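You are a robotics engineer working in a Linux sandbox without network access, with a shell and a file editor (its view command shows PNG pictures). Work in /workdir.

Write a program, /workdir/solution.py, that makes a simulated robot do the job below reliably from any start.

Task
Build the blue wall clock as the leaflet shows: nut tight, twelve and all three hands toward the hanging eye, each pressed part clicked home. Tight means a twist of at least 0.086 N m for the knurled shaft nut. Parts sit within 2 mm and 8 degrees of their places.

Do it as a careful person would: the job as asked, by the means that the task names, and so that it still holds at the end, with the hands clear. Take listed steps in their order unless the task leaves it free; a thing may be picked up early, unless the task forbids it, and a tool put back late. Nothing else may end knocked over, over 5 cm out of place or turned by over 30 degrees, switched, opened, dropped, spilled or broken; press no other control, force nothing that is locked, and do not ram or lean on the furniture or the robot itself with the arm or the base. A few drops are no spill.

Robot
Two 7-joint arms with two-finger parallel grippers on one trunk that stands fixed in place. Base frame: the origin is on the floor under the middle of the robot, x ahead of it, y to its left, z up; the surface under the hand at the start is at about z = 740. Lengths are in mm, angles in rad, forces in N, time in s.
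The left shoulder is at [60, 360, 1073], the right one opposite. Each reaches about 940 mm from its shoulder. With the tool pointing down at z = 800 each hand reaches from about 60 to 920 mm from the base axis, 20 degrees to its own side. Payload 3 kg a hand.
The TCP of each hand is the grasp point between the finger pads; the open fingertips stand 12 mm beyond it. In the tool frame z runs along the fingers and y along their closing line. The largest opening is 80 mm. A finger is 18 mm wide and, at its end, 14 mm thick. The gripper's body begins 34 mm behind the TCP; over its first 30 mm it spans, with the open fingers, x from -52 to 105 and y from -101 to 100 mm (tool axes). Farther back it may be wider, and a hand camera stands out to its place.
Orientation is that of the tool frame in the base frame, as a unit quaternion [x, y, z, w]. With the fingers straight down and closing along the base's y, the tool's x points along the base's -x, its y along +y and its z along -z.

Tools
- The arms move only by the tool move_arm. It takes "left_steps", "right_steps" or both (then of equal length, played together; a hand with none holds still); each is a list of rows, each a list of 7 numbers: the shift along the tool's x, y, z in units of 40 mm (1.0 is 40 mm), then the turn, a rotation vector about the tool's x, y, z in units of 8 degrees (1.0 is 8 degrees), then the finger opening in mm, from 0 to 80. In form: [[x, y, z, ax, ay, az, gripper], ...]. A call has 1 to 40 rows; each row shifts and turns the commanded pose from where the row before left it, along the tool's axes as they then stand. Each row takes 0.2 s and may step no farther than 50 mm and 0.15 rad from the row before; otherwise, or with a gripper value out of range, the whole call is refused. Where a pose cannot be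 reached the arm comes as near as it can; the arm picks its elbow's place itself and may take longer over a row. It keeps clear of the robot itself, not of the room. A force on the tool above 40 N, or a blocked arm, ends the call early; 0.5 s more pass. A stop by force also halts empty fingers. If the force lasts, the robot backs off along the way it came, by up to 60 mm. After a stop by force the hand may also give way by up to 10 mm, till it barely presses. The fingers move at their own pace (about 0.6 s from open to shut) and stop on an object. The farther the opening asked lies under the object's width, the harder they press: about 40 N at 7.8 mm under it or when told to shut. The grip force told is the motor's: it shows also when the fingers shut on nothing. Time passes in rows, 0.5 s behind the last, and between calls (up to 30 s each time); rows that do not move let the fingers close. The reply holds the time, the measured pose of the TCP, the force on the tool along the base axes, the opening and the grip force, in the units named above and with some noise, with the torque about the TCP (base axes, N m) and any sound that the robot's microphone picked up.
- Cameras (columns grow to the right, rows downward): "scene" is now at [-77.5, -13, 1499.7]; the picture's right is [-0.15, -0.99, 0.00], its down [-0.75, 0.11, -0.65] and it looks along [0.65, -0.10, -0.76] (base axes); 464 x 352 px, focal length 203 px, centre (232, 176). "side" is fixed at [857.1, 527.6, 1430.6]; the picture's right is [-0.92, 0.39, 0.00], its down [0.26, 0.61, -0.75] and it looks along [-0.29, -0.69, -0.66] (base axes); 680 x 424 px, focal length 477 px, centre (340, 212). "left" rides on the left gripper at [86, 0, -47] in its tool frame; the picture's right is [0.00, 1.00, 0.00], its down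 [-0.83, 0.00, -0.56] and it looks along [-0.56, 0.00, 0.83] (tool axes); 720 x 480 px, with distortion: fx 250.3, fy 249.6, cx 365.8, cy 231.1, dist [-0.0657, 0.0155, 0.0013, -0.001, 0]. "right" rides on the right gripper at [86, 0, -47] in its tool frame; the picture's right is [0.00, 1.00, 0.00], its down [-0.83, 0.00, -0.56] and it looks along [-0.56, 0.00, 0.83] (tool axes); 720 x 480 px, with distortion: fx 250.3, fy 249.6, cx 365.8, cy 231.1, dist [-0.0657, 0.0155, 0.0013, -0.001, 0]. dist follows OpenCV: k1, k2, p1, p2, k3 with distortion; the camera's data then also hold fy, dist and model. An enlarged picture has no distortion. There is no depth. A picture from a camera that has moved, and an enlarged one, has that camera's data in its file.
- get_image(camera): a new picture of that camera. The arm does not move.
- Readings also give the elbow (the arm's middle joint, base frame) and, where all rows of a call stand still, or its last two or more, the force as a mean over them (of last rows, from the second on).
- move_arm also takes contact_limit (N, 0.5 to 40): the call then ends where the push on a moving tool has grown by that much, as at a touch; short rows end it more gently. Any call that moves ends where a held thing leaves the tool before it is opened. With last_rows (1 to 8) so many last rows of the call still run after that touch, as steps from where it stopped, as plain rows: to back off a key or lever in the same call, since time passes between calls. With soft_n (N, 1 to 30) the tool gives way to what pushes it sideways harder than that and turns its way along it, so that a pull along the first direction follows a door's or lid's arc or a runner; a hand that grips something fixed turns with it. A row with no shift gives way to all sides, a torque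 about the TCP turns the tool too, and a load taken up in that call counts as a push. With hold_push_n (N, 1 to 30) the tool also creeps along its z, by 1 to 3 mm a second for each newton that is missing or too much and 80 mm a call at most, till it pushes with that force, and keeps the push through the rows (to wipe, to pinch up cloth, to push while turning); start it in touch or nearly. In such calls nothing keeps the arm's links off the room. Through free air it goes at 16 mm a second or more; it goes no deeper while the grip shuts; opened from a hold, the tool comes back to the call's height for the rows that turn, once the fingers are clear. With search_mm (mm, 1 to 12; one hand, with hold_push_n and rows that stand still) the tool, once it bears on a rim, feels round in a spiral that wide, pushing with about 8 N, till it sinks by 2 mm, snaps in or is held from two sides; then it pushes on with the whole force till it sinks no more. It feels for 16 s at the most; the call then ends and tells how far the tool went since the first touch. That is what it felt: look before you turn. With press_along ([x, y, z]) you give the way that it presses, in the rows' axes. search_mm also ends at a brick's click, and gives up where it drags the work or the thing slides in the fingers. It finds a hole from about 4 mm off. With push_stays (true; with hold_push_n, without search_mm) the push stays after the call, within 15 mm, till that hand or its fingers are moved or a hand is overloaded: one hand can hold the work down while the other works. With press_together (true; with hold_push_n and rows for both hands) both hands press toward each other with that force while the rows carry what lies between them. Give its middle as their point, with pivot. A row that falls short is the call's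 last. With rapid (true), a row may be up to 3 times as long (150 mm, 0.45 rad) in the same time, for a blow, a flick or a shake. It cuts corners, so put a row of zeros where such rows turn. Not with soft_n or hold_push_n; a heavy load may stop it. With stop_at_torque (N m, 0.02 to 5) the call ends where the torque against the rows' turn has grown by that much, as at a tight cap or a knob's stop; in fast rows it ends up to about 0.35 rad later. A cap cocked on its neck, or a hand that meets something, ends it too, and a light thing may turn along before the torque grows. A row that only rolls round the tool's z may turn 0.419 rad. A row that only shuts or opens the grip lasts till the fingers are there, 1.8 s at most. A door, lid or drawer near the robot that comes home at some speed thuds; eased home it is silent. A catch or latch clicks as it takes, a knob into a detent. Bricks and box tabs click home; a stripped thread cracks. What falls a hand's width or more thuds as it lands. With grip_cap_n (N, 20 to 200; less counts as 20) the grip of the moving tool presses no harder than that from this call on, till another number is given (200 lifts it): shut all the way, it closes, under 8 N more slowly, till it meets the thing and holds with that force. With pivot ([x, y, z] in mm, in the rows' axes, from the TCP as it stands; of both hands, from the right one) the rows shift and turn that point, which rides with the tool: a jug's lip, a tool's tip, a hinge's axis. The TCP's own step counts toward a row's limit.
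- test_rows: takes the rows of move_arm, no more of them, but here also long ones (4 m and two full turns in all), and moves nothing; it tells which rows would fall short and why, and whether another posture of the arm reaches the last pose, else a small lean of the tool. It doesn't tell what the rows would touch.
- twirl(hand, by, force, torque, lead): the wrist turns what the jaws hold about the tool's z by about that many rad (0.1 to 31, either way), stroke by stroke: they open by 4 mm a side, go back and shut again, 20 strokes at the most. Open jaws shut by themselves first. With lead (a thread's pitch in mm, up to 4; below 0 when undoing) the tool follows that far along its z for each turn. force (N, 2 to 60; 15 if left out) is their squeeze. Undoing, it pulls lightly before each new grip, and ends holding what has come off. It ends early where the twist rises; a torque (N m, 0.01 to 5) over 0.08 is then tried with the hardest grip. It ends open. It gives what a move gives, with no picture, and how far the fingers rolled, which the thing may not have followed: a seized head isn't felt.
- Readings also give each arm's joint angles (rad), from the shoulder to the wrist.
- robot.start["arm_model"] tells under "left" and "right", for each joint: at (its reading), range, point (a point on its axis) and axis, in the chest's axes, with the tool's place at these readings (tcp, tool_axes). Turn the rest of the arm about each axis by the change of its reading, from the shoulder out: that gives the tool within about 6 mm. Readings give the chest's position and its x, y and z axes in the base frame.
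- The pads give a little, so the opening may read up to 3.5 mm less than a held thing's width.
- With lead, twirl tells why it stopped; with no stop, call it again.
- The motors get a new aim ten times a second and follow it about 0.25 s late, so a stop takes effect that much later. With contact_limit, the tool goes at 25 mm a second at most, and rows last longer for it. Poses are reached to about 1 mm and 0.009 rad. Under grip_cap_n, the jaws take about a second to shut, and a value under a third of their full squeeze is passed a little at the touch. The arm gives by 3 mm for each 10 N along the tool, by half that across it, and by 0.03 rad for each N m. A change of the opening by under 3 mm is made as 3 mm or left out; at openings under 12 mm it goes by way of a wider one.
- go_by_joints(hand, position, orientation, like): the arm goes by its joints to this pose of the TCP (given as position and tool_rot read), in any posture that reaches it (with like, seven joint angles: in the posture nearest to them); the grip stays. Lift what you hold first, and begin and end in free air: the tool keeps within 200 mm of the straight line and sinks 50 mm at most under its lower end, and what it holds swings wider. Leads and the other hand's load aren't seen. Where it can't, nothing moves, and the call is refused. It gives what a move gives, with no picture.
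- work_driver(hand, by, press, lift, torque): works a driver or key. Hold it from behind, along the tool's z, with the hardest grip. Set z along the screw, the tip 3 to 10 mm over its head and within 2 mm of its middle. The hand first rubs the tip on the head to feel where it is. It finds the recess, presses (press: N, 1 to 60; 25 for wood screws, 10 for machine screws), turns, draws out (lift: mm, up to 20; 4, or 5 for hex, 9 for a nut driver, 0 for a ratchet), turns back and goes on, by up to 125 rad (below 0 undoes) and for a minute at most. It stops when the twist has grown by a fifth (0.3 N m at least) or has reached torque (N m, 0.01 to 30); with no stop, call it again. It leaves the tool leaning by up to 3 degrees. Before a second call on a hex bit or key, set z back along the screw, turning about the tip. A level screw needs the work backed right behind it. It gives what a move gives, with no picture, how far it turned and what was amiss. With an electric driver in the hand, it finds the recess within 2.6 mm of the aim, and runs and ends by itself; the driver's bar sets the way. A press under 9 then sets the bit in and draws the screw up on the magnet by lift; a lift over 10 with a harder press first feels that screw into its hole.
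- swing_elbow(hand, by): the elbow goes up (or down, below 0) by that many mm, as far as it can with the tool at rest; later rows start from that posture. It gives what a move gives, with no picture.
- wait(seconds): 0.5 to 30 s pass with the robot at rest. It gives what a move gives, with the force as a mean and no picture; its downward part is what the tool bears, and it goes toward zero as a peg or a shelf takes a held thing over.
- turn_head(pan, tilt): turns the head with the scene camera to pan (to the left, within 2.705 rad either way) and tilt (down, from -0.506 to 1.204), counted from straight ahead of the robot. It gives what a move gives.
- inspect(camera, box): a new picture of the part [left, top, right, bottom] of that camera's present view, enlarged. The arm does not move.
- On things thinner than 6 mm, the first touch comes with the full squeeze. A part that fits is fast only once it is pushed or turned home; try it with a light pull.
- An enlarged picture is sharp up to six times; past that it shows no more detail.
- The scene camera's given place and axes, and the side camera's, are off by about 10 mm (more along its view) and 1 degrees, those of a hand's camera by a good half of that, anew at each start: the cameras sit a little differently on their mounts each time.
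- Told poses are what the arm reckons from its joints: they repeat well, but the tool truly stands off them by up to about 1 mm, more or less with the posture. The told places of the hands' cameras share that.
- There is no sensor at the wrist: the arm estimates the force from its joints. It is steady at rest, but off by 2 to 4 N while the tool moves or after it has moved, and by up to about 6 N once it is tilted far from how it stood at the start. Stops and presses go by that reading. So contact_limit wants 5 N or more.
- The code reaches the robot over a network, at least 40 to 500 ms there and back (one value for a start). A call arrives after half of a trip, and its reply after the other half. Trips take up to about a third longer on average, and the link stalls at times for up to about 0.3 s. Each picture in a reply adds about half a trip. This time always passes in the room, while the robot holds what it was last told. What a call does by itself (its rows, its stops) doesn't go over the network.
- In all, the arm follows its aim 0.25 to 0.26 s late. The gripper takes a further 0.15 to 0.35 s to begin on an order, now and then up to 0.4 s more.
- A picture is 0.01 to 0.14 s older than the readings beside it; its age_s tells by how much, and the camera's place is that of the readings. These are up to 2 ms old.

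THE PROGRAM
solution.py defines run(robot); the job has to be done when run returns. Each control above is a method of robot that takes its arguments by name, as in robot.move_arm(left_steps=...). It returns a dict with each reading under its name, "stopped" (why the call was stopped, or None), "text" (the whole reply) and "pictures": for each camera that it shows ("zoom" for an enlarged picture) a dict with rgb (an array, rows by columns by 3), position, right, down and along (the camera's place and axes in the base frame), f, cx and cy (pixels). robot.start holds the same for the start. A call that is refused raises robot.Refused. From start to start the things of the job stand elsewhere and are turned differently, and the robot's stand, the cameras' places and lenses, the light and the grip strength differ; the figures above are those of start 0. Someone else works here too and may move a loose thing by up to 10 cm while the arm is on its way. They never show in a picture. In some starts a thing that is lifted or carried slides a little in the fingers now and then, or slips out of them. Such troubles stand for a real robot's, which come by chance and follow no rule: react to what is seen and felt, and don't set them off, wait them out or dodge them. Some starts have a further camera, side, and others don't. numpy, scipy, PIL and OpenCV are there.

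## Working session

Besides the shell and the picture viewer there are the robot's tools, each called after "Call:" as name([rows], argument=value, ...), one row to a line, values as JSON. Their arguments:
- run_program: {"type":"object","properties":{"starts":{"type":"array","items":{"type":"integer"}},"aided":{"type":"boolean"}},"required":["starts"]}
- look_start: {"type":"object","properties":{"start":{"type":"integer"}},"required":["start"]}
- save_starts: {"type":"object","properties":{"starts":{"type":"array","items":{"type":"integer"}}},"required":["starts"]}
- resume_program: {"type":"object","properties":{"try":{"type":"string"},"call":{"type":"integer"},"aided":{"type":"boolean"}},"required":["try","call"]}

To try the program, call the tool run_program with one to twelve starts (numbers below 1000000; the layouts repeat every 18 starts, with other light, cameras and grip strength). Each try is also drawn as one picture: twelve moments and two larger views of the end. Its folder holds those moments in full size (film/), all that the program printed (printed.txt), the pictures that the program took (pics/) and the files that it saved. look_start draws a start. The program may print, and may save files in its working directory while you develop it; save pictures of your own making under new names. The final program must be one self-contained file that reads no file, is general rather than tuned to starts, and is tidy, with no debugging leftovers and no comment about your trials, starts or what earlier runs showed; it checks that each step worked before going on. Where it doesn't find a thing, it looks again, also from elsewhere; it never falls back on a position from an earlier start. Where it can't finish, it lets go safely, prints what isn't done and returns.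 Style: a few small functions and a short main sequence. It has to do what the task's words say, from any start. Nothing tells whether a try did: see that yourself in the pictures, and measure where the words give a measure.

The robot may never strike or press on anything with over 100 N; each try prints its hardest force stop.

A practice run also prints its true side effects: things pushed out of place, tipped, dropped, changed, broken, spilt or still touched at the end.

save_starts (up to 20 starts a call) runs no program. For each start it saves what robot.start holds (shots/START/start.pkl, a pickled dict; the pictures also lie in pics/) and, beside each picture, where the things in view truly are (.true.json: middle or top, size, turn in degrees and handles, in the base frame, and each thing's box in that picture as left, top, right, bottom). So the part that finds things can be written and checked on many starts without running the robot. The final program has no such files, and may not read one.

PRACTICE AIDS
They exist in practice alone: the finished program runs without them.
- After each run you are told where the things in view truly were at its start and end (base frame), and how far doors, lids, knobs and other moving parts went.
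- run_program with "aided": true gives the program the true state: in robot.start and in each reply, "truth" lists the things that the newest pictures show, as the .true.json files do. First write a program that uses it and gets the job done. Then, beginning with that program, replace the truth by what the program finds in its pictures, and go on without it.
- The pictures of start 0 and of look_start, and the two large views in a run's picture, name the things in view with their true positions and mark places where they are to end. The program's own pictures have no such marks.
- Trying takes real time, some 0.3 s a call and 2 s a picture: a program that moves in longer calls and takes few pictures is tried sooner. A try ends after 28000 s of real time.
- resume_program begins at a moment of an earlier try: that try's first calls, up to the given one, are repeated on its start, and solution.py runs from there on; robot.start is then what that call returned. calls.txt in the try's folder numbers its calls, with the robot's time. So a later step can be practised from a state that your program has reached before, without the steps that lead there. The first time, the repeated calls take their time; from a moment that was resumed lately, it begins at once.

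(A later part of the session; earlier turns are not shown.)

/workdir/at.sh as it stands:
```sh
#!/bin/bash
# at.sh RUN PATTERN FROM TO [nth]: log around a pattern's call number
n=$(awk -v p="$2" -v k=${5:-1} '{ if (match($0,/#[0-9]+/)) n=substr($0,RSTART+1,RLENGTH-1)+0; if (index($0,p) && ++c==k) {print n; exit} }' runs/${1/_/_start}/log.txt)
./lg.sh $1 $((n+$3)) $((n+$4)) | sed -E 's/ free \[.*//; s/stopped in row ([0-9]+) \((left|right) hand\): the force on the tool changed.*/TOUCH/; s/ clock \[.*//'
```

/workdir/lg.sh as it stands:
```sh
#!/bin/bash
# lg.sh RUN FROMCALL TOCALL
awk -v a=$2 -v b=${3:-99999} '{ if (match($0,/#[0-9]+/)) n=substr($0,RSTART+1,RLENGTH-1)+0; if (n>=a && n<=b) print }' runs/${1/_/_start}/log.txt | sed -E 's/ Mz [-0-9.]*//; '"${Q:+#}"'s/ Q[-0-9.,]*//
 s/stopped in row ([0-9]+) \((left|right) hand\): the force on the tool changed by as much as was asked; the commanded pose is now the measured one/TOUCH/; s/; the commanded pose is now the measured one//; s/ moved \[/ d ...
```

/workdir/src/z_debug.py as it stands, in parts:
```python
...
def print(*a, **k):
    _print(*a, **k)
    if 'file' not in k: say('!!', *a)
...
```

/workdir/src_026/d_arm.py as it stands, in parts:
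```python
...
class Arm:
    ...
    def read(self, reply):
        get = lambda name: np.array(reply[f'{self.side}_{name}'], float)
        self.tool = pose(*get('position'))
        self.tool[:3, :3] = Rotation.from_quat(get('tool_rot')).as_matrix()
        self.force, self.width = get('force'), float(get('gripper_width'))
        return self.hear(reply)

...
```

```bash
cd /workdir; for p in "short hand" "long hand" "sweep hand"; do echo "== $p"; for r in runs/025_* runs/026_*; do grep -E "^hand#[0-9]+ $p|FAKE" $r/log.txt | grep -B1 "$p" | sed -E "s/ free.*//; s/ $p//; s/^hand//" | grep -v "^--" | awk -v r=${r: -3} '/FAKE/{f=$0; next} {print r, $0, f; f=""}' | head -1; done; done | cut -c1-130; sed -n '/def hand_edges/,/^def bezel/p' src/c_models.py
```

```text
== short hand
300 #591 [-0.88 0.04 -9.96 | -89.1 0.4 0.6] q0.86 was [-0.28 0.90 -10.55 | -89.9 0.3 0.0] 
301 #575 [0.02 -0.04 -10.84 | -90.3 -0.3 -0.0] q0.86 was [0.32 -0.55 -10.49 | -90.0 0.0 0.0] 
302 #589 [-0.23 0.10 -10.38 | -89.4 0.4 0.2] q0.80 was [-0.24 0.58 -10.48 | -90.3 0.1 -0.1] 
303 #593 [-0.37 0.03 -10.62 | -90.1 -0.1 0.3] q0.90 was [-0.37 -0.19 -10.55 | -90.2 -0.1 -0.0] 
304 #542 [-0.68 0.09 -10.19 | 90.1 0.4 -1.2] q0.75 was [0.47 0.20 -10.64 | 90.1 0.1 -0.1] 
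305 #611 [-0.34 0.02 -11.22 | -90.0 0.0 -0.1] q0.87 was [-0.21 0.11 -10.52 | -90.4 0.1 0.1] 
306 #610 [-0.18 -0.10 -10.01 | -90.8 0.3 0.1] q0.76 was [0.20 -0.23 -10.29 | -90.1 0.2 0.0] 
307 #536 [-1.69 -0.01 -9.58 | -90.5 -0.2 0.1] q0.81 was [-0.27 -0.19 -10.71 | -90.0 -0.0 -0.1] 
308 #620 [-0.29 0.08 -10.24 | 90.0 -0.6 -0.3] q0.70 was [0.24 0.57 -10.50 | 90.0 -0.1 0.2] 
309 #583 [-0.80 0.03 -9.92 | -89.3 -0.0 0.4] q0.87 was [-0.21 -0.21 -10.62 | -89.9 -0.1 -0.0] 
310 #608 [-0.38 -0.03 -9.88 | -89.5 0.0 -0.0] q0.80 was [0.14 0.17 -10.40 | -89.9 0.3 -0.2] 
311 #530 [-0.31 -0.00 -10.67 | -89.7 -0.1 0.5] q0.84 was [0.37 -0.07 -10.63 | -89.7 -0.2 -0.0] 
402 #837 [-0.61 -0.05 -9.75 | -89.3 0.4 0.2] q0.84 was [-0.09 0.07 -10.26 | -90.0 0.3 0.0] 
403 #590 [-0.58 -0.04 -10.41 | -89.8 -0.1 -0.3] q0.88 was [-0.44 -0.34 -11.26 | -95.9 -0.3 -0.3] FAKE yaw -6
407 #559 [0.32 -0.05 -11.01 | -90.4 -0.5 0.6] q0.82 was [0.18 -0.05 -10.98 | -95.5 -0.3 0.4] FAKE yaw -6
408 #677 [-1.07 -0.01 -11.23 | -90.0 -0.1 -0.0] q0.85 was [-0.46 -0.25 -10.52 | -90.1 -0.2 0.0] 
409 #581 [-0.66 0.06 -9.98 | -89.3 0.4 0.9] q0.67 was [0.40 0.14 -10.47 | -90.1 0.1 -0.2] 
410 #1091 [-0.25 -0.03 -9.72 | -91.0 0.1 0.3] q0.84 was [0.17 -0.42 -9.69 | -95.8 -0.2 -0.1] FAKE yaw -6
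411 #708 [-1.24 0.00 -10.68 | -90.3 0.2 -0.0] q0.85 was [-0.83 -0.00 -11.01 | -85.3 0.3 -0.3] FAKE yaw 5
412 #563 [-1.09 -0.02 -10.45 | 89.0 0.0 -0.8] q0.79 was [0.05 0.45 -11.13 | 83.8 0.3 -0.3] FAKE yaw -6
== long hand
300 #615 [-0.02 -0.00 -10.64 | -91.2 0.4 0.1] q0.82 was [-0.54 -0.47 -10.37 | -90.2 0.1 -0.3] 
301 #600 [1.05 0.03 -11.25 | -89.2 0.4 -0.1] q0.92 was [-0.19 0.46 -11.10 | -90.2 0.2 -0.1] 
302 #617 [-0.25 0.13 -10.31 | -89.2 0.3 -0.0] q0.82 was [-0.08 0.22 -10.29 | -89.7 0.0 0.0] 
303 #625 [0.81 0.09 -11.27 | -89.5 1.5 0.2] q0.80 was [0.67 0.11 -10.60 | -90.2 0.3 0.0] 
304 #570 [0.86 0.07 -9.49 | 90.6 0.9 -2.0] q0.81 was [0.51 -0.26 -10.20 | 89.9 0.1 -0.3] 
305 #658 [0.08 0.00 -10.75 | -89.4 0.1 -0.2] q0.87 was [-0.50 0.02 -10.27 | -89.6 -0.1 -0.0] 
306 #634 [0.72 0.04 -11.07 | -90.3 -0.3 0.3] q0.81 was [0.29 -0.06 -11.23 | -90.2 0.1 0.1] 
307 #561 [0.29 -0.03 -10.97 | -89.3 0.2 -0.1] q0.87 was [-0.64 0.09 -10.74 | -90.0 -0.1 -0.1] 
308 #647 [0.37 -0.03 -11.39 | 89.7 0.4 -0.7] q0.76 was [-0.41 -0.01 -11.22 | 90.0 0.2 0.1] 
309 #607 [0.18 0.05 -11.11 | -91.3 0.1 0.5] q0.94 was [-0.48 -0.21 -10.79 | -90.3 0.2 0.1] 
310 #639 [1.70 0.03 -11.37 | -89.3 0.9 0.3] q0.81 was [0.85 -0.34 -10.79 | -90.0 0.2 0.0] 
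311 #557 [0.73 0.02 -11.11 | -90.4 -0.0 0.6] q0.89 was [0.02 -0.38 -9.88 | -90.3 -0.1 -0.1] 
403 #638 [2.37 0.02 -10.95 | -88.8 0.2 0.3] q0.85 was [0.64 0.25 -10.46 | -95.6 0.1 0.1] FAKE yaw -6
407 #596 [-0.38 -0.02 -9.92 | -89.6 -0.5 0.4] q0.81 was [0.07 0.04 -10.23 | -85.2 -0.3 0.2] FAKE yaw 5
408 #840 [0.66 0.01 -11.94 | -90.0 -0.5 0.7] q0.83 was [-0.80 -0.15 -10.68 | -95.9 0.1 0.3] FAKE yaw -6
409 #938 [0.38 0.06 -11.70 | -90.0 0.3 0.9] q0.79 was [-0.52 0.14 -10.86 | -101.5 -0.1 -0.2] FAKE yaw -11
410 #1161 [1.10 -0.05 -12.00 | -90.5 -0.2 0.4] q0.89 was [0.28 0.07 -10.73 | -90.1 0.1 -0.1] FAKE yaw -6
411 #801 [1.75 -0.10 -11.35 | -89.5 0.4 0.7] q0.81 was [0.39 0.05 -10.69 | -81.2 -0.2 0.3] FAKE yaw 9
412 #665 [0.39 -0.05 -11.30 | -90.5 -0.6 0.4] q0.83 was [-0.72 -0.71 -10.13 | -89.7 -0.1 0.0] FAKE yaw -6
== sweep hand
300 #645 [0.64 -0.06 -11.55 | -89.8 -0.2 0.1] q0.73 was [-0.11 -0.14 -11.07 | -89.8 0.3 -0.1] 
301 #627 [0.20 0.06 -11.36 | -89.7 0.6 -0.7] q0.77 was [-0.10 0.16 -10.67 | -90.0 -0.0 -0.2] 
302 #642 [-0.77 0.09 -10.28 | -89.5 0.5 -0.1] q0.63 was [-0.53 0.23 -10.14 | -90.1 0.0 0.0] 
303 #654 [-0.27 0.08 -10.60 | -89.4 0.6 -0.1] q0.74 was [-0.06 0.01 -10.81 | -89.8 -0.1 -0.2] 
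304 #600 [0.95 0.08 -11.20 | 89.2 -0.7 -1.5] q0.76 was [-0.25 0.77 -10.46 | 89.9 -0.1 -0.1] 
305 #714 [0.42 0.66 -10.59 | -89.9 -0.0 0.1] q0.00 was [0.42 0.66 -10.59 | -89.9 -0.0 0.1] 
306 #662 [0.47 0.16 -10.86 | -89.7 -0.5 0.3] q0.71 was [-0.17 0.53 -10.33 | -90.0 -0.1 0.2] 
307 #585 [-0.69 -0.55 -10.17 | -90.0 0.1 -0.2] q0.02 was [-0.69 -0.55 -10.17 | -90.0 0.1 -0.2] 
308 #671 [0.94 -0.01 -10.90 | 89.8 -0.1 -1.2] q0.77 was [0.21 0.29 -10.09 | 90.0 -0.1 0.2] 
309 #632 [-0.31 0.05 -12.07 | -89.9 0.7 -0.0] q0.76 was [-0.78 0.02 -11.51 | -90.2 0.4 -0.1] 
310 #669 [0.13 -0.04 -11.87 | -90.0 -0.3 0.0] q0.73 was [-0.28 0.04 -11.13 | -90.0 -0.3 -0.0] 
311 #583 [0.51 0.02 -10.92 | -89.4 0.6 0.5] q0.71 was [0.21 0.33 -10.22 | -90.0 -0.3 -0.0] 
403 #665 [-0.35 -0.02 -11.73 | -90.1 -0.1 -0.6] q0.74 was [-0.66 -0.08 -10.68 | -89.7 0.0 -0.3] FAKE yaw -6
407 #643 [4.55 0.10 -14.32 | -89.6 0.1 1.5] q0.74 was [0.13 -0.08 -10.43 | -80.9 -0.3 0.2] FAKE yaw 9
408 #891 [0.16 -0.02 -10.74 | -89.5 -0.4 -0.2] q0.76 was [-0.20 0.31 -10.35 | -89.9 0.0 -0.2] FAKE yaw -6
409 #1264 [-0.27 -0.05 -11.68 | -89.9 -0.5 0.5] q0.75 was [-0.61 0.08 -11.00 | -89.9 -0.1 -0.2] FAKE yaw -11
410 #1187 [0.68 -0.02 -10.67 | -90.3 -0.0 0.4] q0.71 was [0.04 -0.16 -10.33 | -90.1 0.4 -0.2] FAKE yaw -6
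411 #1163 [0.90 -0.11 -11.53 | -90.7 0.9 0.6] q0.73 was [-0.04 -0.70 -10.78 | -96.1 0.3 0.1] FAKE yaw -6
412 #692 [0.51 0.03 -11.31 | -90.4 0.0 -0.1] q0.73 was [-0.08 -0.16 -10.63 | -89.8 0.1 -0.3] FAKE yaw -6
def hand_edges(radius, height, bore, blade, colour):
    """A hand with its origin 1.4 mm over its hub's foot; blade is the right half of its outline.

    Its bore widens toward the foot, and a narrow one is closed at the top.
    """
    def edges(eye):
        above = eye[2] > 0
        inside = np.multiply(colour, 1 if above else -1)
        far, near, face = (-1.4, height - 1.4, -0.6) if above else (height - 1.4, -1.4, -1.4)
        half = np.vstack([line((*a, face), (*b, face), inside, 3) for a, b in zip(blade, blade[1:])])
        mouth = circle(bore, near, ANY, 12 * (bore > 1)) if above else circle(bore + 0.9, near, ANY, 12)
        return np.vstack([disc(radius, far, near, eye, inside), mouth, mirrored(half)])

    return edges


short_edges = hand_edges(6.05, 2.75, 2.8, [(2.82, 9), (4.08, 25.1), (0, 35.1)], PALE)
long_edges = hand_edges(5.34, 2.8, 1.92, [(2.08, 9), (3.14, 37.5), (0, 52.6)], PALE)
sweep_edges = hand_edges(4.35, 3.5, 0.85, [(0.74, 9), (1.14, 38.2), (0, 56.8)], RED)


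def bezel_edges(eye):
```

```bash
cd /workdir; cat src/b_vision.py; cat sh.py
```

```text
# ---------------------------------------------------------------- edge models and their fit
# A model is an array with a row for each point of an edge: place, tangent, and the colour that
# the left of the tangent has more of than the right (ANY: unknown).

ANY = (0.0, 0.0, 0.0)
LIGHT = (0.58, 0.58, 0.58)
DARK = (-0.58, -0.58, -0.58)
PALE = (0.2, 0.5, 0.85)
RED = (0.75, -0.45, -0.45)
GREEN = (-0.7, 0.7, 0.0)
GOLD = (0.7, 0.45, -0.55)


def line(a, b, colour=ANY, gap=1.0):
    a, b = np.array(a, float), np.array(b, float)
    n = max(2, round(norm(b - a) / gap))
    places = a + np.outer(np.linspace(0.12, 0.88, n), b - a)
    return np.c_[places, np.tile([*(b - a) / norm(b - a), *colour], (n, 1))]


def outline(corners, z, colour=ANY, gap=1.0):
    """A level polygon, its corners counter-clockwise; the colour is that of its inside."""
    pairs = zip(corners, [*corners[1:], corners[0]])
    return np.vstack([line((*a, z), (*b, z), colour, gap) for a, b in pairs])


def circle(radius, z, colour=ANY, n=40, at=(0, 0), middle=0.0, span=360.0):
    """A level circle, or an arc about the direction middle; the colour is that of its inside."""
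    a = np.radians(middle + span * ((np.arange(n) + 0.5) / n - 0.5))
    c, s = np.cos(a), np.sin(a)
    return np.c_[at[0] + radius * c, at[1] + radius * s, np.full(n, z), -s, c, np.zeros(n),
                 np.tile(colour, (n, 1))]


def bearing(eye, at=(0, 0)):
    return math.degrees(math.atan2(eye[1] - at[1], eye[0] - at[0]))


def disc(radius, bottom, top, eye, colour, n=16):
    """The outline of an upright cylinder as seen from the eye."""
    return np.vstack([circle(radius, top, colour, n, middle=bearing(eye) + 180, span=165),
                      circle(radius, bottom, colour, n, middle=bearing(eye), span=165)])


def mirrored(edges):
    """The edges and their image across the y axis."""
    return np.vstack([edges, edges * [-1, 1, 1, 1, -1, -1, 1, 1, 1]])


def placed(m, edges):
    return np.c_[carry(m, edges[:, :3]), edges[:, 3:6] @ m[:3, :3].T, edges[:, 6:]]


class View:
    """A picture without distortion, taken from the hand at a pose of the tool."""

    def __init__(self, picture, tool, mount, opening=None):
        self.rgb = cv2.GaussianBlur(picture['rgb'].astype(np.float32), (0, 0), 0.7)
        self.f = picture['f']
        self.centre = np.array([picture['cx'], picture['cy']]) - 0.5
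        self.camera = tool @ mount
        self.eye = self.camera[:3, 3]
        self.tool, self.opening = tool, opening

    def pixels(self, points):
        q = (np.asarray(points, float) - self.eye) @ self.camera[:3, :3]
        return self.centre + self.f * q[..., :2] / np.maximum(q[..., 2:], 1.0)

    def scale(self, point):
        """Pixels to the mm at a point."""
        return self.f / max(20.0, (point - self.eye) @ self.camera[:3, 2])

    def shows(self, uv, margin=3):
        size = np.array(self.rgb.shape[1::-1])
        return ((uv > margin) & (uv < size - 1 - margin)).all(-1)

    def clear(self, points):
        """Which of the points the hand and its fingers do not hide."""
        if self.opening is None:
            return np.ones(len(points), bool)
        eye, points = carry(inv(self.tool), self.eye), carry(inv(self.tool), points)
        hidden = points[:, 2] - eye[2] < 0.25 * (eye[0] - points[:, 0])
        for x in (9, 3, -3, -9):
            share = (x - eye[0]) / np.minimum(points[:, 0] - eye[0], -1e-3)
            _, y, z = (eye + share[:, None] * (points - eye)).T
            beside = np.abs(y) - self.opening / 2
            inner, outer = np.where(z < -7, 9, -0.4), 15.5 + (-6 - z).clip(0) * 0.8
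            hidden |= (share < 1.01) & (z < 12.5) & (beside > inner) & (beside < outer)
        return ~hidden

    def sample(self, uv, image=None):
        flat = uv.reshape(len(uv), -1, 2).astype(np.float32)
        image = self.rgb if image is None else image
        values = cv2.remap(image, flat, None, cv2.INTER_LINEAR, borderMode=cv2.BORDER_REPLICATE)
        return values.reshape(*uv.shape[:-1], -1)

    def edges(self, model, m):
        """The edges of a model at a pose that the picture can show."""
        edges = placed(m, model(carry(inv(m), self.eye)))
        seen = self.clear(edges[:, :3]) & self.shows(self.pixels(edges[:, :3]))
        return edges[seen] if seen.mean() > 0.1 else edges

    def project(self, edges):
        """Pixels of the edge points, and the unit normals to the left of their tangents."""
        uv = self.pixels(edges[..., :3])
        along = self.pixels(edges[..., :3] + 0.05 * edges[..., 3:6]) - uv
        along /= norm(along, axis=-1, keepdims=True) + 1e-9
        return uv, along[..., ::-1] * [1, -1]

    def edge_offsets(self, edges, reach):
        """For each edge point: pixels to the picture's edge along its normal, and its strength."""
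        uv, normal = self.project(edges)
        steps = np.arange(-math.ceil(reach) - 2, math.ceil(reach) + 3)
        across = uv[:, None] + steps[:, None] * normal[:, None]
        along = normal[:, None, ::-1] * [1, -1]
        profile = sum(self.sample(across + k * along) for k in (-2, 0, 2)) / 3
        rise = contrast(profile[:, 2:] - profile[:, :-2], edges[:, None, 6:])
        before, peak, after = rise[:, :-2], rise[:, 1:-1], rise[:, 2:]
        merit = np.sqrt(peak.clip(0)) * np.exp(-0.7 * (steps[2:-2] / reach) ** 2)
        pick = np.arange(len(uv)), (merit * (peak >= before) * (peak >= after)).argmax(1)
        before, peak, after = before[pick], peak[pick], after[pick]
        fraction = 0.5 * (after - before) / np.maximum(2 * peak - before - after, 1e-3)
        strength = ((peak - 3) / 7).clip(0, 1) * (peak >= before) * (peak >= after) * self.shows(uv)
        return steps[2:-2][pick[1]] + fraction.clip(-1, 1), strength, uv, normal

    def scan(self, model, poses, step):
        """How well a model's edges lie on the picture's at each of many poses, a step apart."""
        blur = max(1.0, 0.45 * step * self.scale(poses[len(poses) // 2][:3, 3]))
        soft = cv2.GaussianBlur(self.rgb, (0, 0), blur) * blur * 2.5
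        dv, du = np.gradient(soft, axis=(0, 1))
        scores = []
        for _, group in itertools.groupby(poses, key=lambda m: m[:3, :3].round(3).tobytes()):
            group = np.array(list(group))
            middle = group[len(group) // 2]
            edges = self.edges(model, middle)
            share = len(edges) / len(model(carry(inv(middle), self.eye)))
            edges = edges[::1 + len(edges) // 160]
            normal = self.project(edges)[1]
            uv = self.pixels(edges[:, :3] + (group[:, None, :3, 3] - middle[:3, 3]))
            rise = contrast(self.sample(uv, du) * normal[:, :1] + self.sample(uv, dv) * normal[:, 1:], edges[:, 6:])
            scores.append(share * (rise / (np.abs(rise) + 25) * self.shows(uv)).mean(1))
        return np.concatenate(scores)


def contrast(change, colour):
    return np.where(colour.any(-1), (change * colour).sum(-1), 0.8 * norm(change, axis=-1))


def fit(sights, start, slack, reach=2.0):
    """Moves a pose till the models lie on the edges of their views; sights are (view, model).

    A model is a function of the camera's place in the part's frame. slack is how far the pose
    may be expected to move: x, y, z, and the turns about these. Returns the pose and the share
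    of the edge points that the pictures bear out.
    """
    m, moved = start.copy(), np.zeros(6)
    prior = np.diag(1 / (np.r_[slack[:3], np.radians(slack[3:])] + 1e-5) ** 2)
    for shrink in (1, 1, 0.6, 0.6, 0.35, 0.35, 0.2, 0, 0, 0):
        rows, errors, weights, agree = [], [], [], []
        for view, model in sights:
            edges = view.edges(model, m)
            scale = view.scale(edges[:, :3].mean(0))
            width = max(3.0, reach * shrink * scale)
            offset, strength, uv, normal = view.edge_offsets(edges, width)
            slope = np.stack([((view.pixels(edges[:, :3] + d) - uv) * normal).sum(1) * 100
                              for d in np.eye(3) / 100], 1)
            rows.append(np.c_[slope, np.cross(edges[:, :3] - m[:3, 3], slope)])
            errors.append(offset)
            weights.append(strength / (1 + (offset / (0.33 * width)) ** 2) ** 2 / (0.33 * width) ** 2)
            agree.append((strength > 0.3) & (np.abs(offset) < max(1.3, 0.12 * scale)))
        rows, errors, weights = np.vstack(rows), np.concatenate(errors), np.concatenate(weights)
        step = np.linalg.solve(rows.T * weights @ rows + prior, rows.T * weights @ errors - prior @ moved)
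        moved += step
        m[:3, 3] += step[:3]
        m[:3, :3] = Rotation.from_rotvec(step[3:]).as_matrix() @ m[:3, :3]
    return m, np.concatenate(agree).mean()


def meet(eyes, points):
    """Where the lines of sight from some eyes through some points meet."""
    across = [np.eye(3) - np.outer(ray, ray) / (ray @ ray) for ray in np.subtract(points, eyes)]
    return np.linalg.solve(sum(across), sum(a @ eye for a, eye in zip(across, eyes)))


def locate(sights, guess, within, slack, turns=(np.eye(4),), step=1.0, patience=0):
    """Searches so many mm along x, y and z around a guess, with these turns, and fits the best.

    As long as no fit is good, up to patience more turns are fitted.
    """
    shifts = np.array(list(itertools.product(*(around(limit, step) for limit in within))))
    poses = np.repeat([guess @ turn for turn in turns], len(shifts), 0)
    poses[:, :3, 3] += np.tile(shifts, (len(turns), 1))
    scores = sum(view.scan(model, poses, step) for view, model in sights)
    tried = []
    for m in poses[np.argsort(-scores)[:200]]:
        if all(norm(m[:3, 3] - t[:3, 3]) > 2.1 * step or norm(m[:3, :3] - t[:3, :3]) > 0.3 for t in tried):
            tried.append(m)
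    found = [fit(sights, m, slack, 1.5 * step) for m in tried[:4]]
    each = scores.reshape(len(turns), -1).argmax(1) + np.arange(0, len(poses), len(shifts))
    for m in poses[each[np.argsort(-scores[each])[:patience]]]:
        if max(agree for _, agree in found) < 0.75:
            found.append(fit(sights, m, slack, 1.5 * step))
    return max(found, key=lambda pair: pair[1])
# sh.py RUN call[,call..] [width] -> /tmp/a.png : seen entries drawn
import sys
from sv import *
import lib
def show(run,calls,size=520,crop=60,raw=False):
    S=load(run); ims=[]
    for c in calls:
        e=[e for e in S if e['call']==c][-1]; v=vw(run,e)
        if raw or e['kind']=='wide':
            im=np.clip(v.rgb,0,255).astype(np.uint8); im=cv2.resize(im,None,fx=size/im.shape[1],fy=size/im.shape[1],interpolation=cv2.INTER_AREA)
        else: im=lib.draw(v,e['m'],P[e['name']].edges,crop,size)
        im=im.copy(); cv2.putText(im,f"{run[4:]} #{c} {e['name']} {e['agree']:.2f}",(4,14),0,.45,(255,255,0),1); ims.append(im)
    return ims
if __name__=='__main__':
    ims=[]; size=int(sys.argv[1]); cols=int(sys.argv[2])
    for a in sys.argv[3:]:
        run,cs=a.split(':'); raw=run.endswith('r'); run=run.rstrip('r'); run=run.replace('_','_start')
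        ims+=show(run,[int(c) for c in cs.split(',')],size,raw=raw)
    H=max(i.shape[0] for i in ims); W=max(i.shape[1] for i in ims); rows=-(-len(ims)//cols)
    out=np.zeros((rows*H,cols*W,3),np.uint8)
    for k,i in enumerate(ims): out[k//cols*H:k//cols*H+i.shape[0],k%cols*W:k%cols*W+i.shape[1]]=i
    Image.fromarray(out).save('/tmp/a.png')
```

```bash
cd /workdir; cat > t43.py <<'E'
import re,glob,math
# survey: for each part, the accepted position, its raw rank in the last likely list, number of spots
for r in sorted(glob.glob('runs/025_*')+glob.glob('runs/026_*')):
    L=open(r+'/log.txt').read().split('====')[0].split('\n'); out=[]; cur=None
    items=[]
    for l in L:
        m=re.match(r'likely#\d+ (.*) r(\d+) (.*)',l)
        if m:
            if not items or items[-1]['name']!=m[1]: items.append(dict(name=m[1],lists=[],sees=[]))
            items[-1]['lists'].append(eval(m[3]))
        m=re.match(r'see#\d+ seek (.*) \[([-0-9.]+) ([-0-9.]+) .*q([0-9.]+) moved',l)
        if m: items[-1]['sees'].append((float(m[4]),float(m[2]),float(m[3])))
    for it in items:
        if not it['sees']: out.append(it['name']+':none'); continue
        q,x,y=max(it['sees']); ranks=[next(((i,c[0]) for i,c in enumerate(ls) if math.hypot(c[1]-x,c[2]-y)<20),None) for ls in it['lists']]
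        if len(it['sees'])>1 or len(it['lists'])>1 or q<.7: out.append(f"{it['name'].split()[0]}:{len(it['lists'])}L/{len(it['sees'])}S q{q} {[r for r in ranks if r][-1:]}")
    print(r[-3:],'; '.join(out))
E
python3 t43.py; grep -E "likely.*long hand" runs/026_start405/log.txt | cut -c1-200
```

```text
300 dial:2L/1S q0.99 [(0, 0.54)]; battery:3L/1S q0.96 [(0, 0.61)]; long:2L/5S q0.96 [(0, 0.79)]; bezel:2L/2S q0.58 [(0, 0.69)]
301 dial:2L/1S q0.97 [(0, 0.26)]; battery:2L/1S q0.86 [(0, 0.66)]; rubber:2L/1S q0.98 [(0, 0.75)]; movement:1L/2S q0.94 [(1, 0.23)]; long:2L/1S q0.99 [(0, 0.85)]; bezel:2L/1S q0.6 [(0, 0.62)]
302 dial:2L/1S q0.99 [(0, 0.52)]; battery:2L/1S q0.94 [(0, 0.67)]; long:2L/2S q0.96 [(0, 0.79)]; bezel:2L/1S q0.61 [(0, 0.62)]
303 dial:2L/1S q0.99 [(0, 0.56)]; battery:2L/1S q0.87 [(0, 0.73)]; movement:2L/5S q0.95 [(0, 0.34)]; long:2L/6S q0.68 [(1, 0.55)]; bezel:2L/1S q0.54 [(0, 0.31)]
304 case:1L/2S q0.76 [(0, 0.2)]; dial:4L/2S q0.96 [(0, 0.46)]; battery:3L/1S q0.95 [(0, 0.56)]; long:2L/3S q0.97 [(0, 0.83)]; bezel:2L/1S q0.63 [(0, 0.67)]
305 dial:2L/1S q0.99 [(0, 0.37)]; battery:3L/2S q0.99 [(0, 0.35)]; long:2L/5S q0.7 [(0, 0.67)]; bezel:2L/1S q0.89 [(0, 0.6)]
306 dial:2L/2S q0.98 [(0, 0.49)]; battery:2L/1S q0.82 [(0, 0.61)]; long:2L/3S q0.97 [(0, 0.75)]; bezel:2L/1S q0.54 [(0, 0.25)]
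307 dial:2L/1S q0.98 [(0, 0.3)]; battery:2L/1S q0.83 [(0, 0.41)]; long:2L/1S q0.99 [(0, 0.8)]; bezel:2L/1S q0.69 [(0, 0.61)]
308 case:2L/2S q0.79 [(0, 0.56)]; dial:2L/1S q0.99 [(0, 0.32)]; battery:2L/1S q0.97 [(0, 0.67)]; long:2L/5S q0.96 [(0, 0.59)]; stud:3L/9S q0.97 [(1, 0.54)]; bezel:2L/1S q0.58 [(0, 0.78)]
309 dial:2L/1S q1.0 [(0, 0.23)]; battery:2L/2S q0.96 [(0, 0.17)]; long:2L/2S q0.95 [(0, 0.74)]; bezel:2L/3S q0.57 [(0, 0.81)]
310 dial:2L/2S q1.0 [(0, 0.32)]; battery:2L/1S q0.83 [(0, 0.55)]; movement:8L/12S q0.87 [(0, 0.22)]; long:2L/1S q0.97 [(0, 0.44)]; bezel:2L/1S q0.79 [(0, 0.17)]
311 dial:2L/1S q0.99 [(0, 0.59)]; battery:2L/1S q0.82 [(0, 0.65)]; rubber:2L/1S q1.0 [(0, 0.67)]; movement:1L/2S q0.86 [(2, 0.15)]; long:2L/3S q0.96 [(0, 0.77)]; bezel:2L/1S q0.69 [(0, 0.52)]
402 dial:4L/1S q0.97 [(0, 0.34)]; battery:2L/1S q0.93 [(0, 0.37)]; movement:2L/5S q0.91 [(0, 0.25)]; long:2L/1S q0.97 [(0, 0.76)]; bezel:2L/1S q0.79 [(0, 0.48)]
403 dial:2L/1S q1.0 [(0, 0.53)]; battery:3L/3S q0.83 [(0, 0.17)]; long:2L/5S q0.97 [(0, 0.73)]; bezel:2L/1S q0.63 [(0, 0.42)]
404 dial:2L/1S q0.99 [(0, 0.16)]; battery:4L/1S q0.85 [(0, 0.45)]; long:2L/5S q0.97 [(0, 0.55)]; bezel:2L/1S q0.65 [(0, 0.47)]
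405 dial:2L/1S q0.98 [(0, 0.6)]; battery:4L/1S q0.83 [(0, 0.62)]; movement:2L/4S q0.96 []; long:10L/32S q0.33 []
406 case:2L/3S q0.91 [(0, 0.5)]; dial:2L/1S q0.97 [(0, 0.18)]; battery:2L/1S q0.85 [(0, 0.63)]; movement:2L/5S q0.79 [(0, 0.22)]; long:2L/1S q0.99 [(0, 0.77)]; bezel:2L/1S q0.55 [(0, 0.42)]
407 dial:2L/1S q0.99 [(0, 0.45)]; battery:2L/1S q0.8 [(0, 0.62)]; movement:2L/1S q0.87 [(0, 0.22)]; long:2L/2S q0.92 [(0, 0.65)]; bezel:2L/1S q0.59 [(0, 0.76)]
408 dial:2L/1S q0.99 [(0, 0.49)]; battery:3L/1S q0.85 [(0, 0.68)]; long:2L/5S q0.99 [(0, 0.86)]; bezel:1L/1S q0.58 [(0, 0.67)]
409 dial:2L/1S q0.97 [(0, 0.44)]; battery:2L/1S q0.74 [(0, 0.57)]; rubber:2L/1S q1.0 [(0, 0.75)]; movement:1L/2S q0.87 [(1, 0.21)]; long:2L/3S q0.91 [(0, 0.73)]; stud:3L/9S q0.99 [(2, 0.59)]; bezel:2L/2S q0.59 [(0, 0.59)]
410 dial:2L/1S q0.99 [(0, 0.4)]; long:2L/2S q0.99 [(0, 0.81)]; bezel:2L/1S q0.56 [(0, 0.58)]
411 dial:2L/1S q0.99 [(0, 0.45)]; battery:2L/1S q0.98 [(0, 0.79)]; movement:2L/5S q0.88 [(0, 0.26)]; long:2L/5S q0.7 [(0, 0.71)]; bezel:2L/1S q0.5 [(0, 0.5)]
412 dial:2L/1S q0.98 [(0, 0.41)]; battery:3L/1S q0.93 [(0, 0.58)]; long:2L/4S q0.97 [(0, 0.79)]; bezel:2L/1S q0.62 [(0, 0.64)]
413 dial:2L/1S q0.98 [(0, 0.52)]; battery:2L/1S q1.0 [(0, 0.49)]; long:2L/5S q0.97 [(0, 0.73)]; bezel:2L/1S q0.86 [(0, 0.52)]
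likely#51 long hand r130 [(0.5, 814, 339), (0.44, 814, 296), (0.37, 815, 257), (0.35, 815, 227), (0.22, 575, 439), (0.21, 655, 225)]
likely#56 long hand r330 [(0.46, 986, 337), (0.45, 950, 339), (0.45, 1022, 337), (0.4, 928, 67), (0.37, 962, 18), (0.34, 928, 42)]
likely#62 long hand r130 [(0.15, 684, 255), (0.15, 652, 224), (0.14, 675, 366), (0.13, 508, 221)]
likely#63 long hand r330 [(0.45, 810, 339), (0.43, 811, 295), (0.43, 811, 181), (0.42, 811, 225), (0.4, 855, 340), (0.38, 868, 153)]
likely#69 long hand r130 [(0.46, 811, 502), (0.41, 811, 583), (0.39, 811, 545), (0.35, 811, 626), (0.35, 811, 646), (0.33, 811, 698)]
likely#74 long hand r330 [(0.44, 577, 706), (0.42, 496, 706), (0.42, 533, 706), (0.32, 664, 707), (0.29, 887, 289), (0.28, 712, 707)]
likely#80 long hand r130 [(0.37, 692, -1), (0.37, 814, 220), (0.35, 814, 258), (0.35, 816, 48), (0.35, 816, 62), (0.34, 816, 16)]
likely#85 long hand r330 [(0.73, 514, -105), (0.57, 551, -105), (0.54, 514, -50), (0.48, 1001, 185), (0.47, 539, -50), (0.46, 1007, 83)]
likely#91 long hand r130 []
likely#92 long hand r330 [(0.25, 1019, 336), (0.24, 986, 336), (0.24, 1089, 78), (0.22, 1074, 600), (0.21, 927, 73), (0.2, 1088, 226)]
```

```bash
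cd /workdir; for n in 1 2; do W=230 ./at.sh 026_410 "did not get through" -7 1 $n; echo; done; for n in 1 2; do W=230 ./at.sh 026_406 "did not get through" -6 0 $n; echo; done; W=230 ./at.sh 026_404 "did not get through" -5 0; grep -o "passed its limit at [0-9]* N" runs/026_*/log.txt | sort | uniq -c | sort -k6 -n | tail -5
```

```text
  #836 l [607.3 142.4 813.0 | -0.1] w80.0/80 g0 F 0.3 -1.3 -0.5
see#837 sight_up stud at 9 [637.27 142.53 743.8 | 0.1] q0.85 d[0.72 0.21 -1.34 | -0.1 -0.7 0.0]
   truth [('hour stud', [723.0, 97.0, 767.0], 97.0, 0), ('hour stud', [763.0, 157.0, 767.0], -53.0, 0), ('hour stud', [663.0, 138.0, 767.0], -23.0, 0), ('hour stud', [637.0, 142.0, 745.0], 27.0, 180)]
  #838 l [418.1 520.0 1077.9 | 0.0] w80.0/80 g0 F 0.9 0.4 -1.4
==== #838 grab stud at 9
  #839 r [668.2 91.4 808.6 | -58.8] w14.1/14 g0 F 1.4 1.0 -0.4
see#840 sight_up stud at 9 [637.44 142.65 741.33 | -58.9 1.2 0.6] q0.58 d[0.29 -0.31 1.9 | -0.0]
  #841 r [637.0 144.9 797.8 | -58.8] w14.1/14 g0 F -1.3 0.7 4.9  | stopped in row 3 (right hand): the force on the tool passed its limit at 40 N (the readings are from after the stop)
  #842 r [636.4 145.1 918.7 | -58.8] w14.1/14 g0 F 1.0 -0.2 -0.1
  #843 r [420.0 -519.7 1080.2 | 0.1] w14.1/14 g0 F 0.3 -1.3 -0.7 hand=right positio=[420.0, -520.0, 1080.0] orienta=[0, 1, 0, 0] like=[0.265, 0.08, 0.084, 2.032, -0.007, 1.03, 0.353]
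!! stud at 9: the right arm did not get through
==== #843 recover stud at 9
  #844 r [420.1 -519.6 1080.1 | -0.0] w14.1/14 g0 F 0.2 -1.4 -0.6 seconds=0.6

  #998 l [607.7 142.5 813.6 | -0.3] w79.7/80 g0 F 1.5 0.7 -0.5
see#999 sight_up stud at 9 [637.65 142.32 743.66 | -0.2] q0.82 d[0.43 -0.07 -1.4 | 0.2 -0.7 -0.1]
   truth [('hour stud', [724.0, 98.0, 767.0], 97.0, 0), ('hour stud', [765.0, 158.0, 767.0], -54.0, 0), ('hour stud', [665.0, 139.0, 767.0], -23.0, 0), ('hour stud', [638.0, 142.0, 745.0], 27.0, 180)]
  #1000 l [417.7 519.7 1079.5 | 0.2] w79.7/80 g0 F 0.8 0.1 -1.7
==== #1000 grab stud at 9
  #1001 r [653.6 139.5 811.5 | 29.0] w14.4/14 g0 F -0.3 -0.1 2.2
see#1002 sight_up stud at 9 [637.21 142.51 744.15 | 29.1] q0.89 d[0.5 0.48 -0.72 | -0.0]
  #1003 r [636.3 141.9 797.4 | 29.0] w14.1/14 g0 F -1.6 -0.1 3.1  | stopped in row 2 (right hand): the force on the tool passed its limit at 40 N (the readings are from after the stop)
  #1004 r [636.3 143.2 919.2 | 29.0] w14.4/14 g0 F -0.4 -1.7 0.3
  #1005 r [419.6 -520.1 1080.1 | -0.0] w14.4/14 g0 F 1.4 0.9 1.8 hand=right positio=[420.0, -520.0, 1080.0] orienta=[0, 1, 0, 0] like=[0.265, 0.08, 0.084, 2.032, -0.007, 1.03, 0.353]
!! stud at 9: the right arm did not get through
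==== #1005 recover stud at 9
  #1006 r [420.0 -519.8 1080.1 | -0.0] w14.4/14 g0 F 1.2 1.2 1.7 seconds=0.6

see#780 sight_up stud at 12 [717.94 12.17 769.29 | 2.7] q0.93 d[0.58 0.03 -0.22 | 0.0]
   truth [('hour stud', [590.0, -81.0, 761.0], -91.0, 0), ('hour stud', [546.0, -80.0, 761.0], -91.0, 0), ('hour stud', [718.0, 12.0, 771.0], 12.0, 180), ('hour stud', [546.0, -124.0, 761.0], -91.0, 0)]
  #781 l [419.6 519.3 1078.5 | 0.1] w79.4/80 g0 F -0.4 -0.9 -0.4
==== #781 grab stud at 12
  #782 r [669.3 -22.3 826.6 | -144.8] w14.3/14 g0 F 0.7 0.0 0.5
see#783 sight_up stud at 12 [717.79 12.36 767.59 | -144.8] q0.85 d[-0.58 -0.69 1.19 | 0.0]
  #784 r [695.4 -4.0 826.1 | -144.7] w14.3/14 g0 F 0.0 0.1 0.9  | right hand out of reach, approached as far as the arm can: row 2 (row 2: joint 1 at its end (1 is at the shoulder); short by 27.0 mm and 0.0 rad)
  #785 r [695.5 -4.8 920.8 | -144.9] w14.3/14 g0 F -0.3 0.7 -0.8
  #786 r [419.5 -520.6 1079.4 | 0.2] w14.3/14 g0 F 0.7 0.3 1.2 hand=right positio=[420.0, -520.0, 1080.0] orienta=[0, 1, 0, 0] like=[0.183, -0.005, 0.073, 2.143, 0.0, 1.004, 0.255]
!! stud at 12: the right arm did not get through
==== #786 recover stud at 12

see#809 see_clock dial [704.62 63.28 765.88 | -91.1] q1.0 d[-0.88 -0.55 0.04 | 0.1]
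  #810 l [625.8 61.1 1010.8 | -0.1 14.9 -0.1] w79.8/80 g0 F -0.9 -0.7 -1.1
likely#811 stud at 12 r130 [(0.77, 721, 11), (0.54, 591, -81), (0.53, 792, 66), (0.2, 707, 63), (0.14, 608, -117)]
see#812 seek stud at 12 [722.12 10.46 760.39 | 0.1] q0.85 d[0.29 -0.57 0.39 | 0.1]
  #813 l [726.8 31.6 880.7 | 0.2] w79.8/80 g0 F -0.4 -0.6 0.3  | left hand out of reach, approached as far as the arm can: row 5 (row 5: joint 1 at its end (1 is at the shoulder); short by 15.0 mm and 0.0 rad)
  #814 l [727.7 33.9 910.3 | 0.3] w79.8/80 g0 F 0.1 -0.6 0.5  | left hand out of reach, approached as far as the arm can: row 2 (row 2: joint 1 at its end (1 is at the shoulder); short by 9.0 mm and 0.0 rad)
  #815 l [420.0 520.3 1080.3 | -0.2] w79.8/80 g0 F 0.2 -2.2 -0.7 hand=left positio=[420.0, 520.0, 1080.0] orienta=[0, 1, 0, 0] like=[0.133, -0.14, 0.11, 2.297, 0.017, 0.984, 0.232]
!! stud at 12: the left arm did not get through
==== #815 recover stud at 12

likely#577 nut r130 [(0.38, 810, 273), (0.33, 801, 413), (0.25, 801, 396), (0.25, 805, 353)]
see#578 seek nut [800.98 284.28 783.91 | -7.6 27.4 -26.8] q0.5 d[-9.29 10.36 23.91 | -7.6 27.4 -26.8]
see#579 seek nut [820.53 423.6 735.97 | 101.1 85.3 -1.5] q0.62 d[19.25 9.68 -24.03 | 101.1 85.3 -1.5]
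==== #579 draw_out nut
  #580 l [803.6 401.9 872.7 | 73.3] w10.1/0 g0 F 0.3 -0.1 2.1  | stopped in row 13 (left hand): the force on the tool passed its limit at 40 N (the readings are from after the stop)
  #581 l [803.5 401.2 919.9 | 73.2] w0.0/0 g0 F 0.3 -1.1 2.1
  #582 l [419.9 520.3 1079.4 | 0.0] w0.0/0 g0 F 0.1 0.1 1.2 hand=left positio=[420.0, 520.0, 1080.0] orienta=[0, 1, 0, 0] like=[-0.08, -0.452, 0.038, 2.513, 0.017, 1.08, -0.058]
!! nut: the left arm did not get through
==== #582 recover nut
      1 runs/026_start411/log.txt:passed its limit at 46 N
      1 runs/026_start412/log.txt:passed its limit at 46 N
      2 runs/026_start410/log.txt:passed its limit at 46 N
      1 runs/026_start408/log.txt:passed its limit at 47 N
      1 runs/026_start410/log.txt:passed its limit at 49 N
```

```bash
cd /workdir; W=200 ./lg.sh 026_404 480 578 | grep -E "^likely|seek|^====|!!|truth|sight_up" | cut -c1-170 | tail -32
```

```text
!! nut: it does not get tight
==== #547 recover nut clock [685.3 125.69 740.56 | 146.0]
likely#555 nut r130 [(0.37, 810, 256), (0.25, 652, 150), (0.22, 665, 91), (0.22, 725, 102), (0.2, 689, 125), (0.18, 714, 162)]
see#556 seek nut [800.41 245.64 782.97 | 97.2 86.3 -4.3] q0.46 d[-9.87 -11.28 22.97 | 97.2 86.3 -4.3]
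see#557 seek nut [640.96 148.42 781.81 | 0.3 -0.4 -38.5] q0.44 d[-11.31 -2.5 21.81 | 0.3 -0.4 -38.5]
see#558 seek nut [655.25 92.02 782.45 | -3.3 -4.7 35.9] q0.47 d[-10.03 0.1 22.45 | -3.3 -4.7 35.9]
see#559 seek nut [728.55 96.55 759.15 | -2.2 16.8 -9.6] q0.53 d[3.27 -6.37 -0.85 | -2.2 16.8 -9.6]
likely#560 nut r330 [(0.42, 912, -142), (0.41, 872, -113), (0.36, 992, -202), (0.36, 459, 13), (0.36, 876, 361), (0.32, 972, -23)]
see#561 seek nut [455.07 8.01 737.62 | 39.9 89.3 -1.1] q0.44 d[-4.71 -5.91 -22.38 | 39.9 89.3 -1.1]
see#562 seek nut [822.4 173.73 748.04 | 161.6 87.8 0.1] q0.47 d[4.12 5.31 -11.96 | 161.6 87.8 0.1]
see#563 seek nut [820.33 218.17 747.35 | 160.2 -88.8 1.9] q0.56 d[5.06 -1.25 -12.65 | 160.2 -88.8 1.9]
see#564 seek nut [464.91 -44.26 748.84 | 39.3 -90.0 0.9] q0.39 d[-3.86 -2.68 -11.16 | 39.3 -90.0 0.9]
likely#566 nut r130 [(0.34, 441, 18), (0.28, 653, 149), (0.27, 461, 13), (0.26, 666, 90), (0.25, 680, 160), (0.16, 647, 130)]
see#567 seek nut [649.19 148.73 770.75 | 7.4 27.1 28.1] q0.47 d[-4.08 -1.19 10.75 | 7.4 27.1 28.1]
see#568 seek nut [657.11 85.78 772.9 | -0.0 -35.2 -1.0] q0.5 d[-9.17 -5.14 12.9 | -0.0 -35.2 -1.0]
see#569 seek nut [698.2 160.43 736.51 | 159.3 -86.6 -3.1] q0.44 d[17.93 -0.49 -23.49 | 159.3 -86.6 -3.1]
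see#570 seek nut [455.99 26.19 784.19 | 88.2 89.1 -9.3] q0.33 d[-5.29 12.27 24.19 | 88.2 89.1 -9.3]
likely#571 nut r330 [(0.55, 761, -121), (0.52, 347, 13), (0.47, 761, 346), (0.45, 347, 147), (0.42, 347, -89), (0.41, 346, 120)]
see#572 seek nut [775.83 -130.26 747.18 | 59.1 -86.0 -3.6] q0.39 d[14.06 -9.18 -12.82 | 59.1 -86.0 -3.6]
see#573 seek nut [757.52 332.35 771.62 | 120.4 84.2 -0.0] q0.5 d[-4.26 -14.56 11.62 | 120.4 84.2 -0.0]
see#574 seek nut [353.99 14.83 771.09 | 60.5 87.3 1.1] q0.36 d[6.22 0.91 11.09 | 60.5 87.3 1.1]
see#575 seek nut [346.88 142.25 747.53 | 4.9 22.5 27.9] q0.31 d[-0.9 -5.17 -12.47 | 4.9 22.5 27.9]
likely#577 nut r130 [(0.38, 810, 273), (0.33, 801, 413), (0.25, 801, 396), (0.25, 805, 353)]
see#578 seek nut [800.98 284.28 783.91 | -7.6 27.4 -26.8] q0.5 d[-9.29 10.36 23.91 | -7.6 27.4 -26.8]
```

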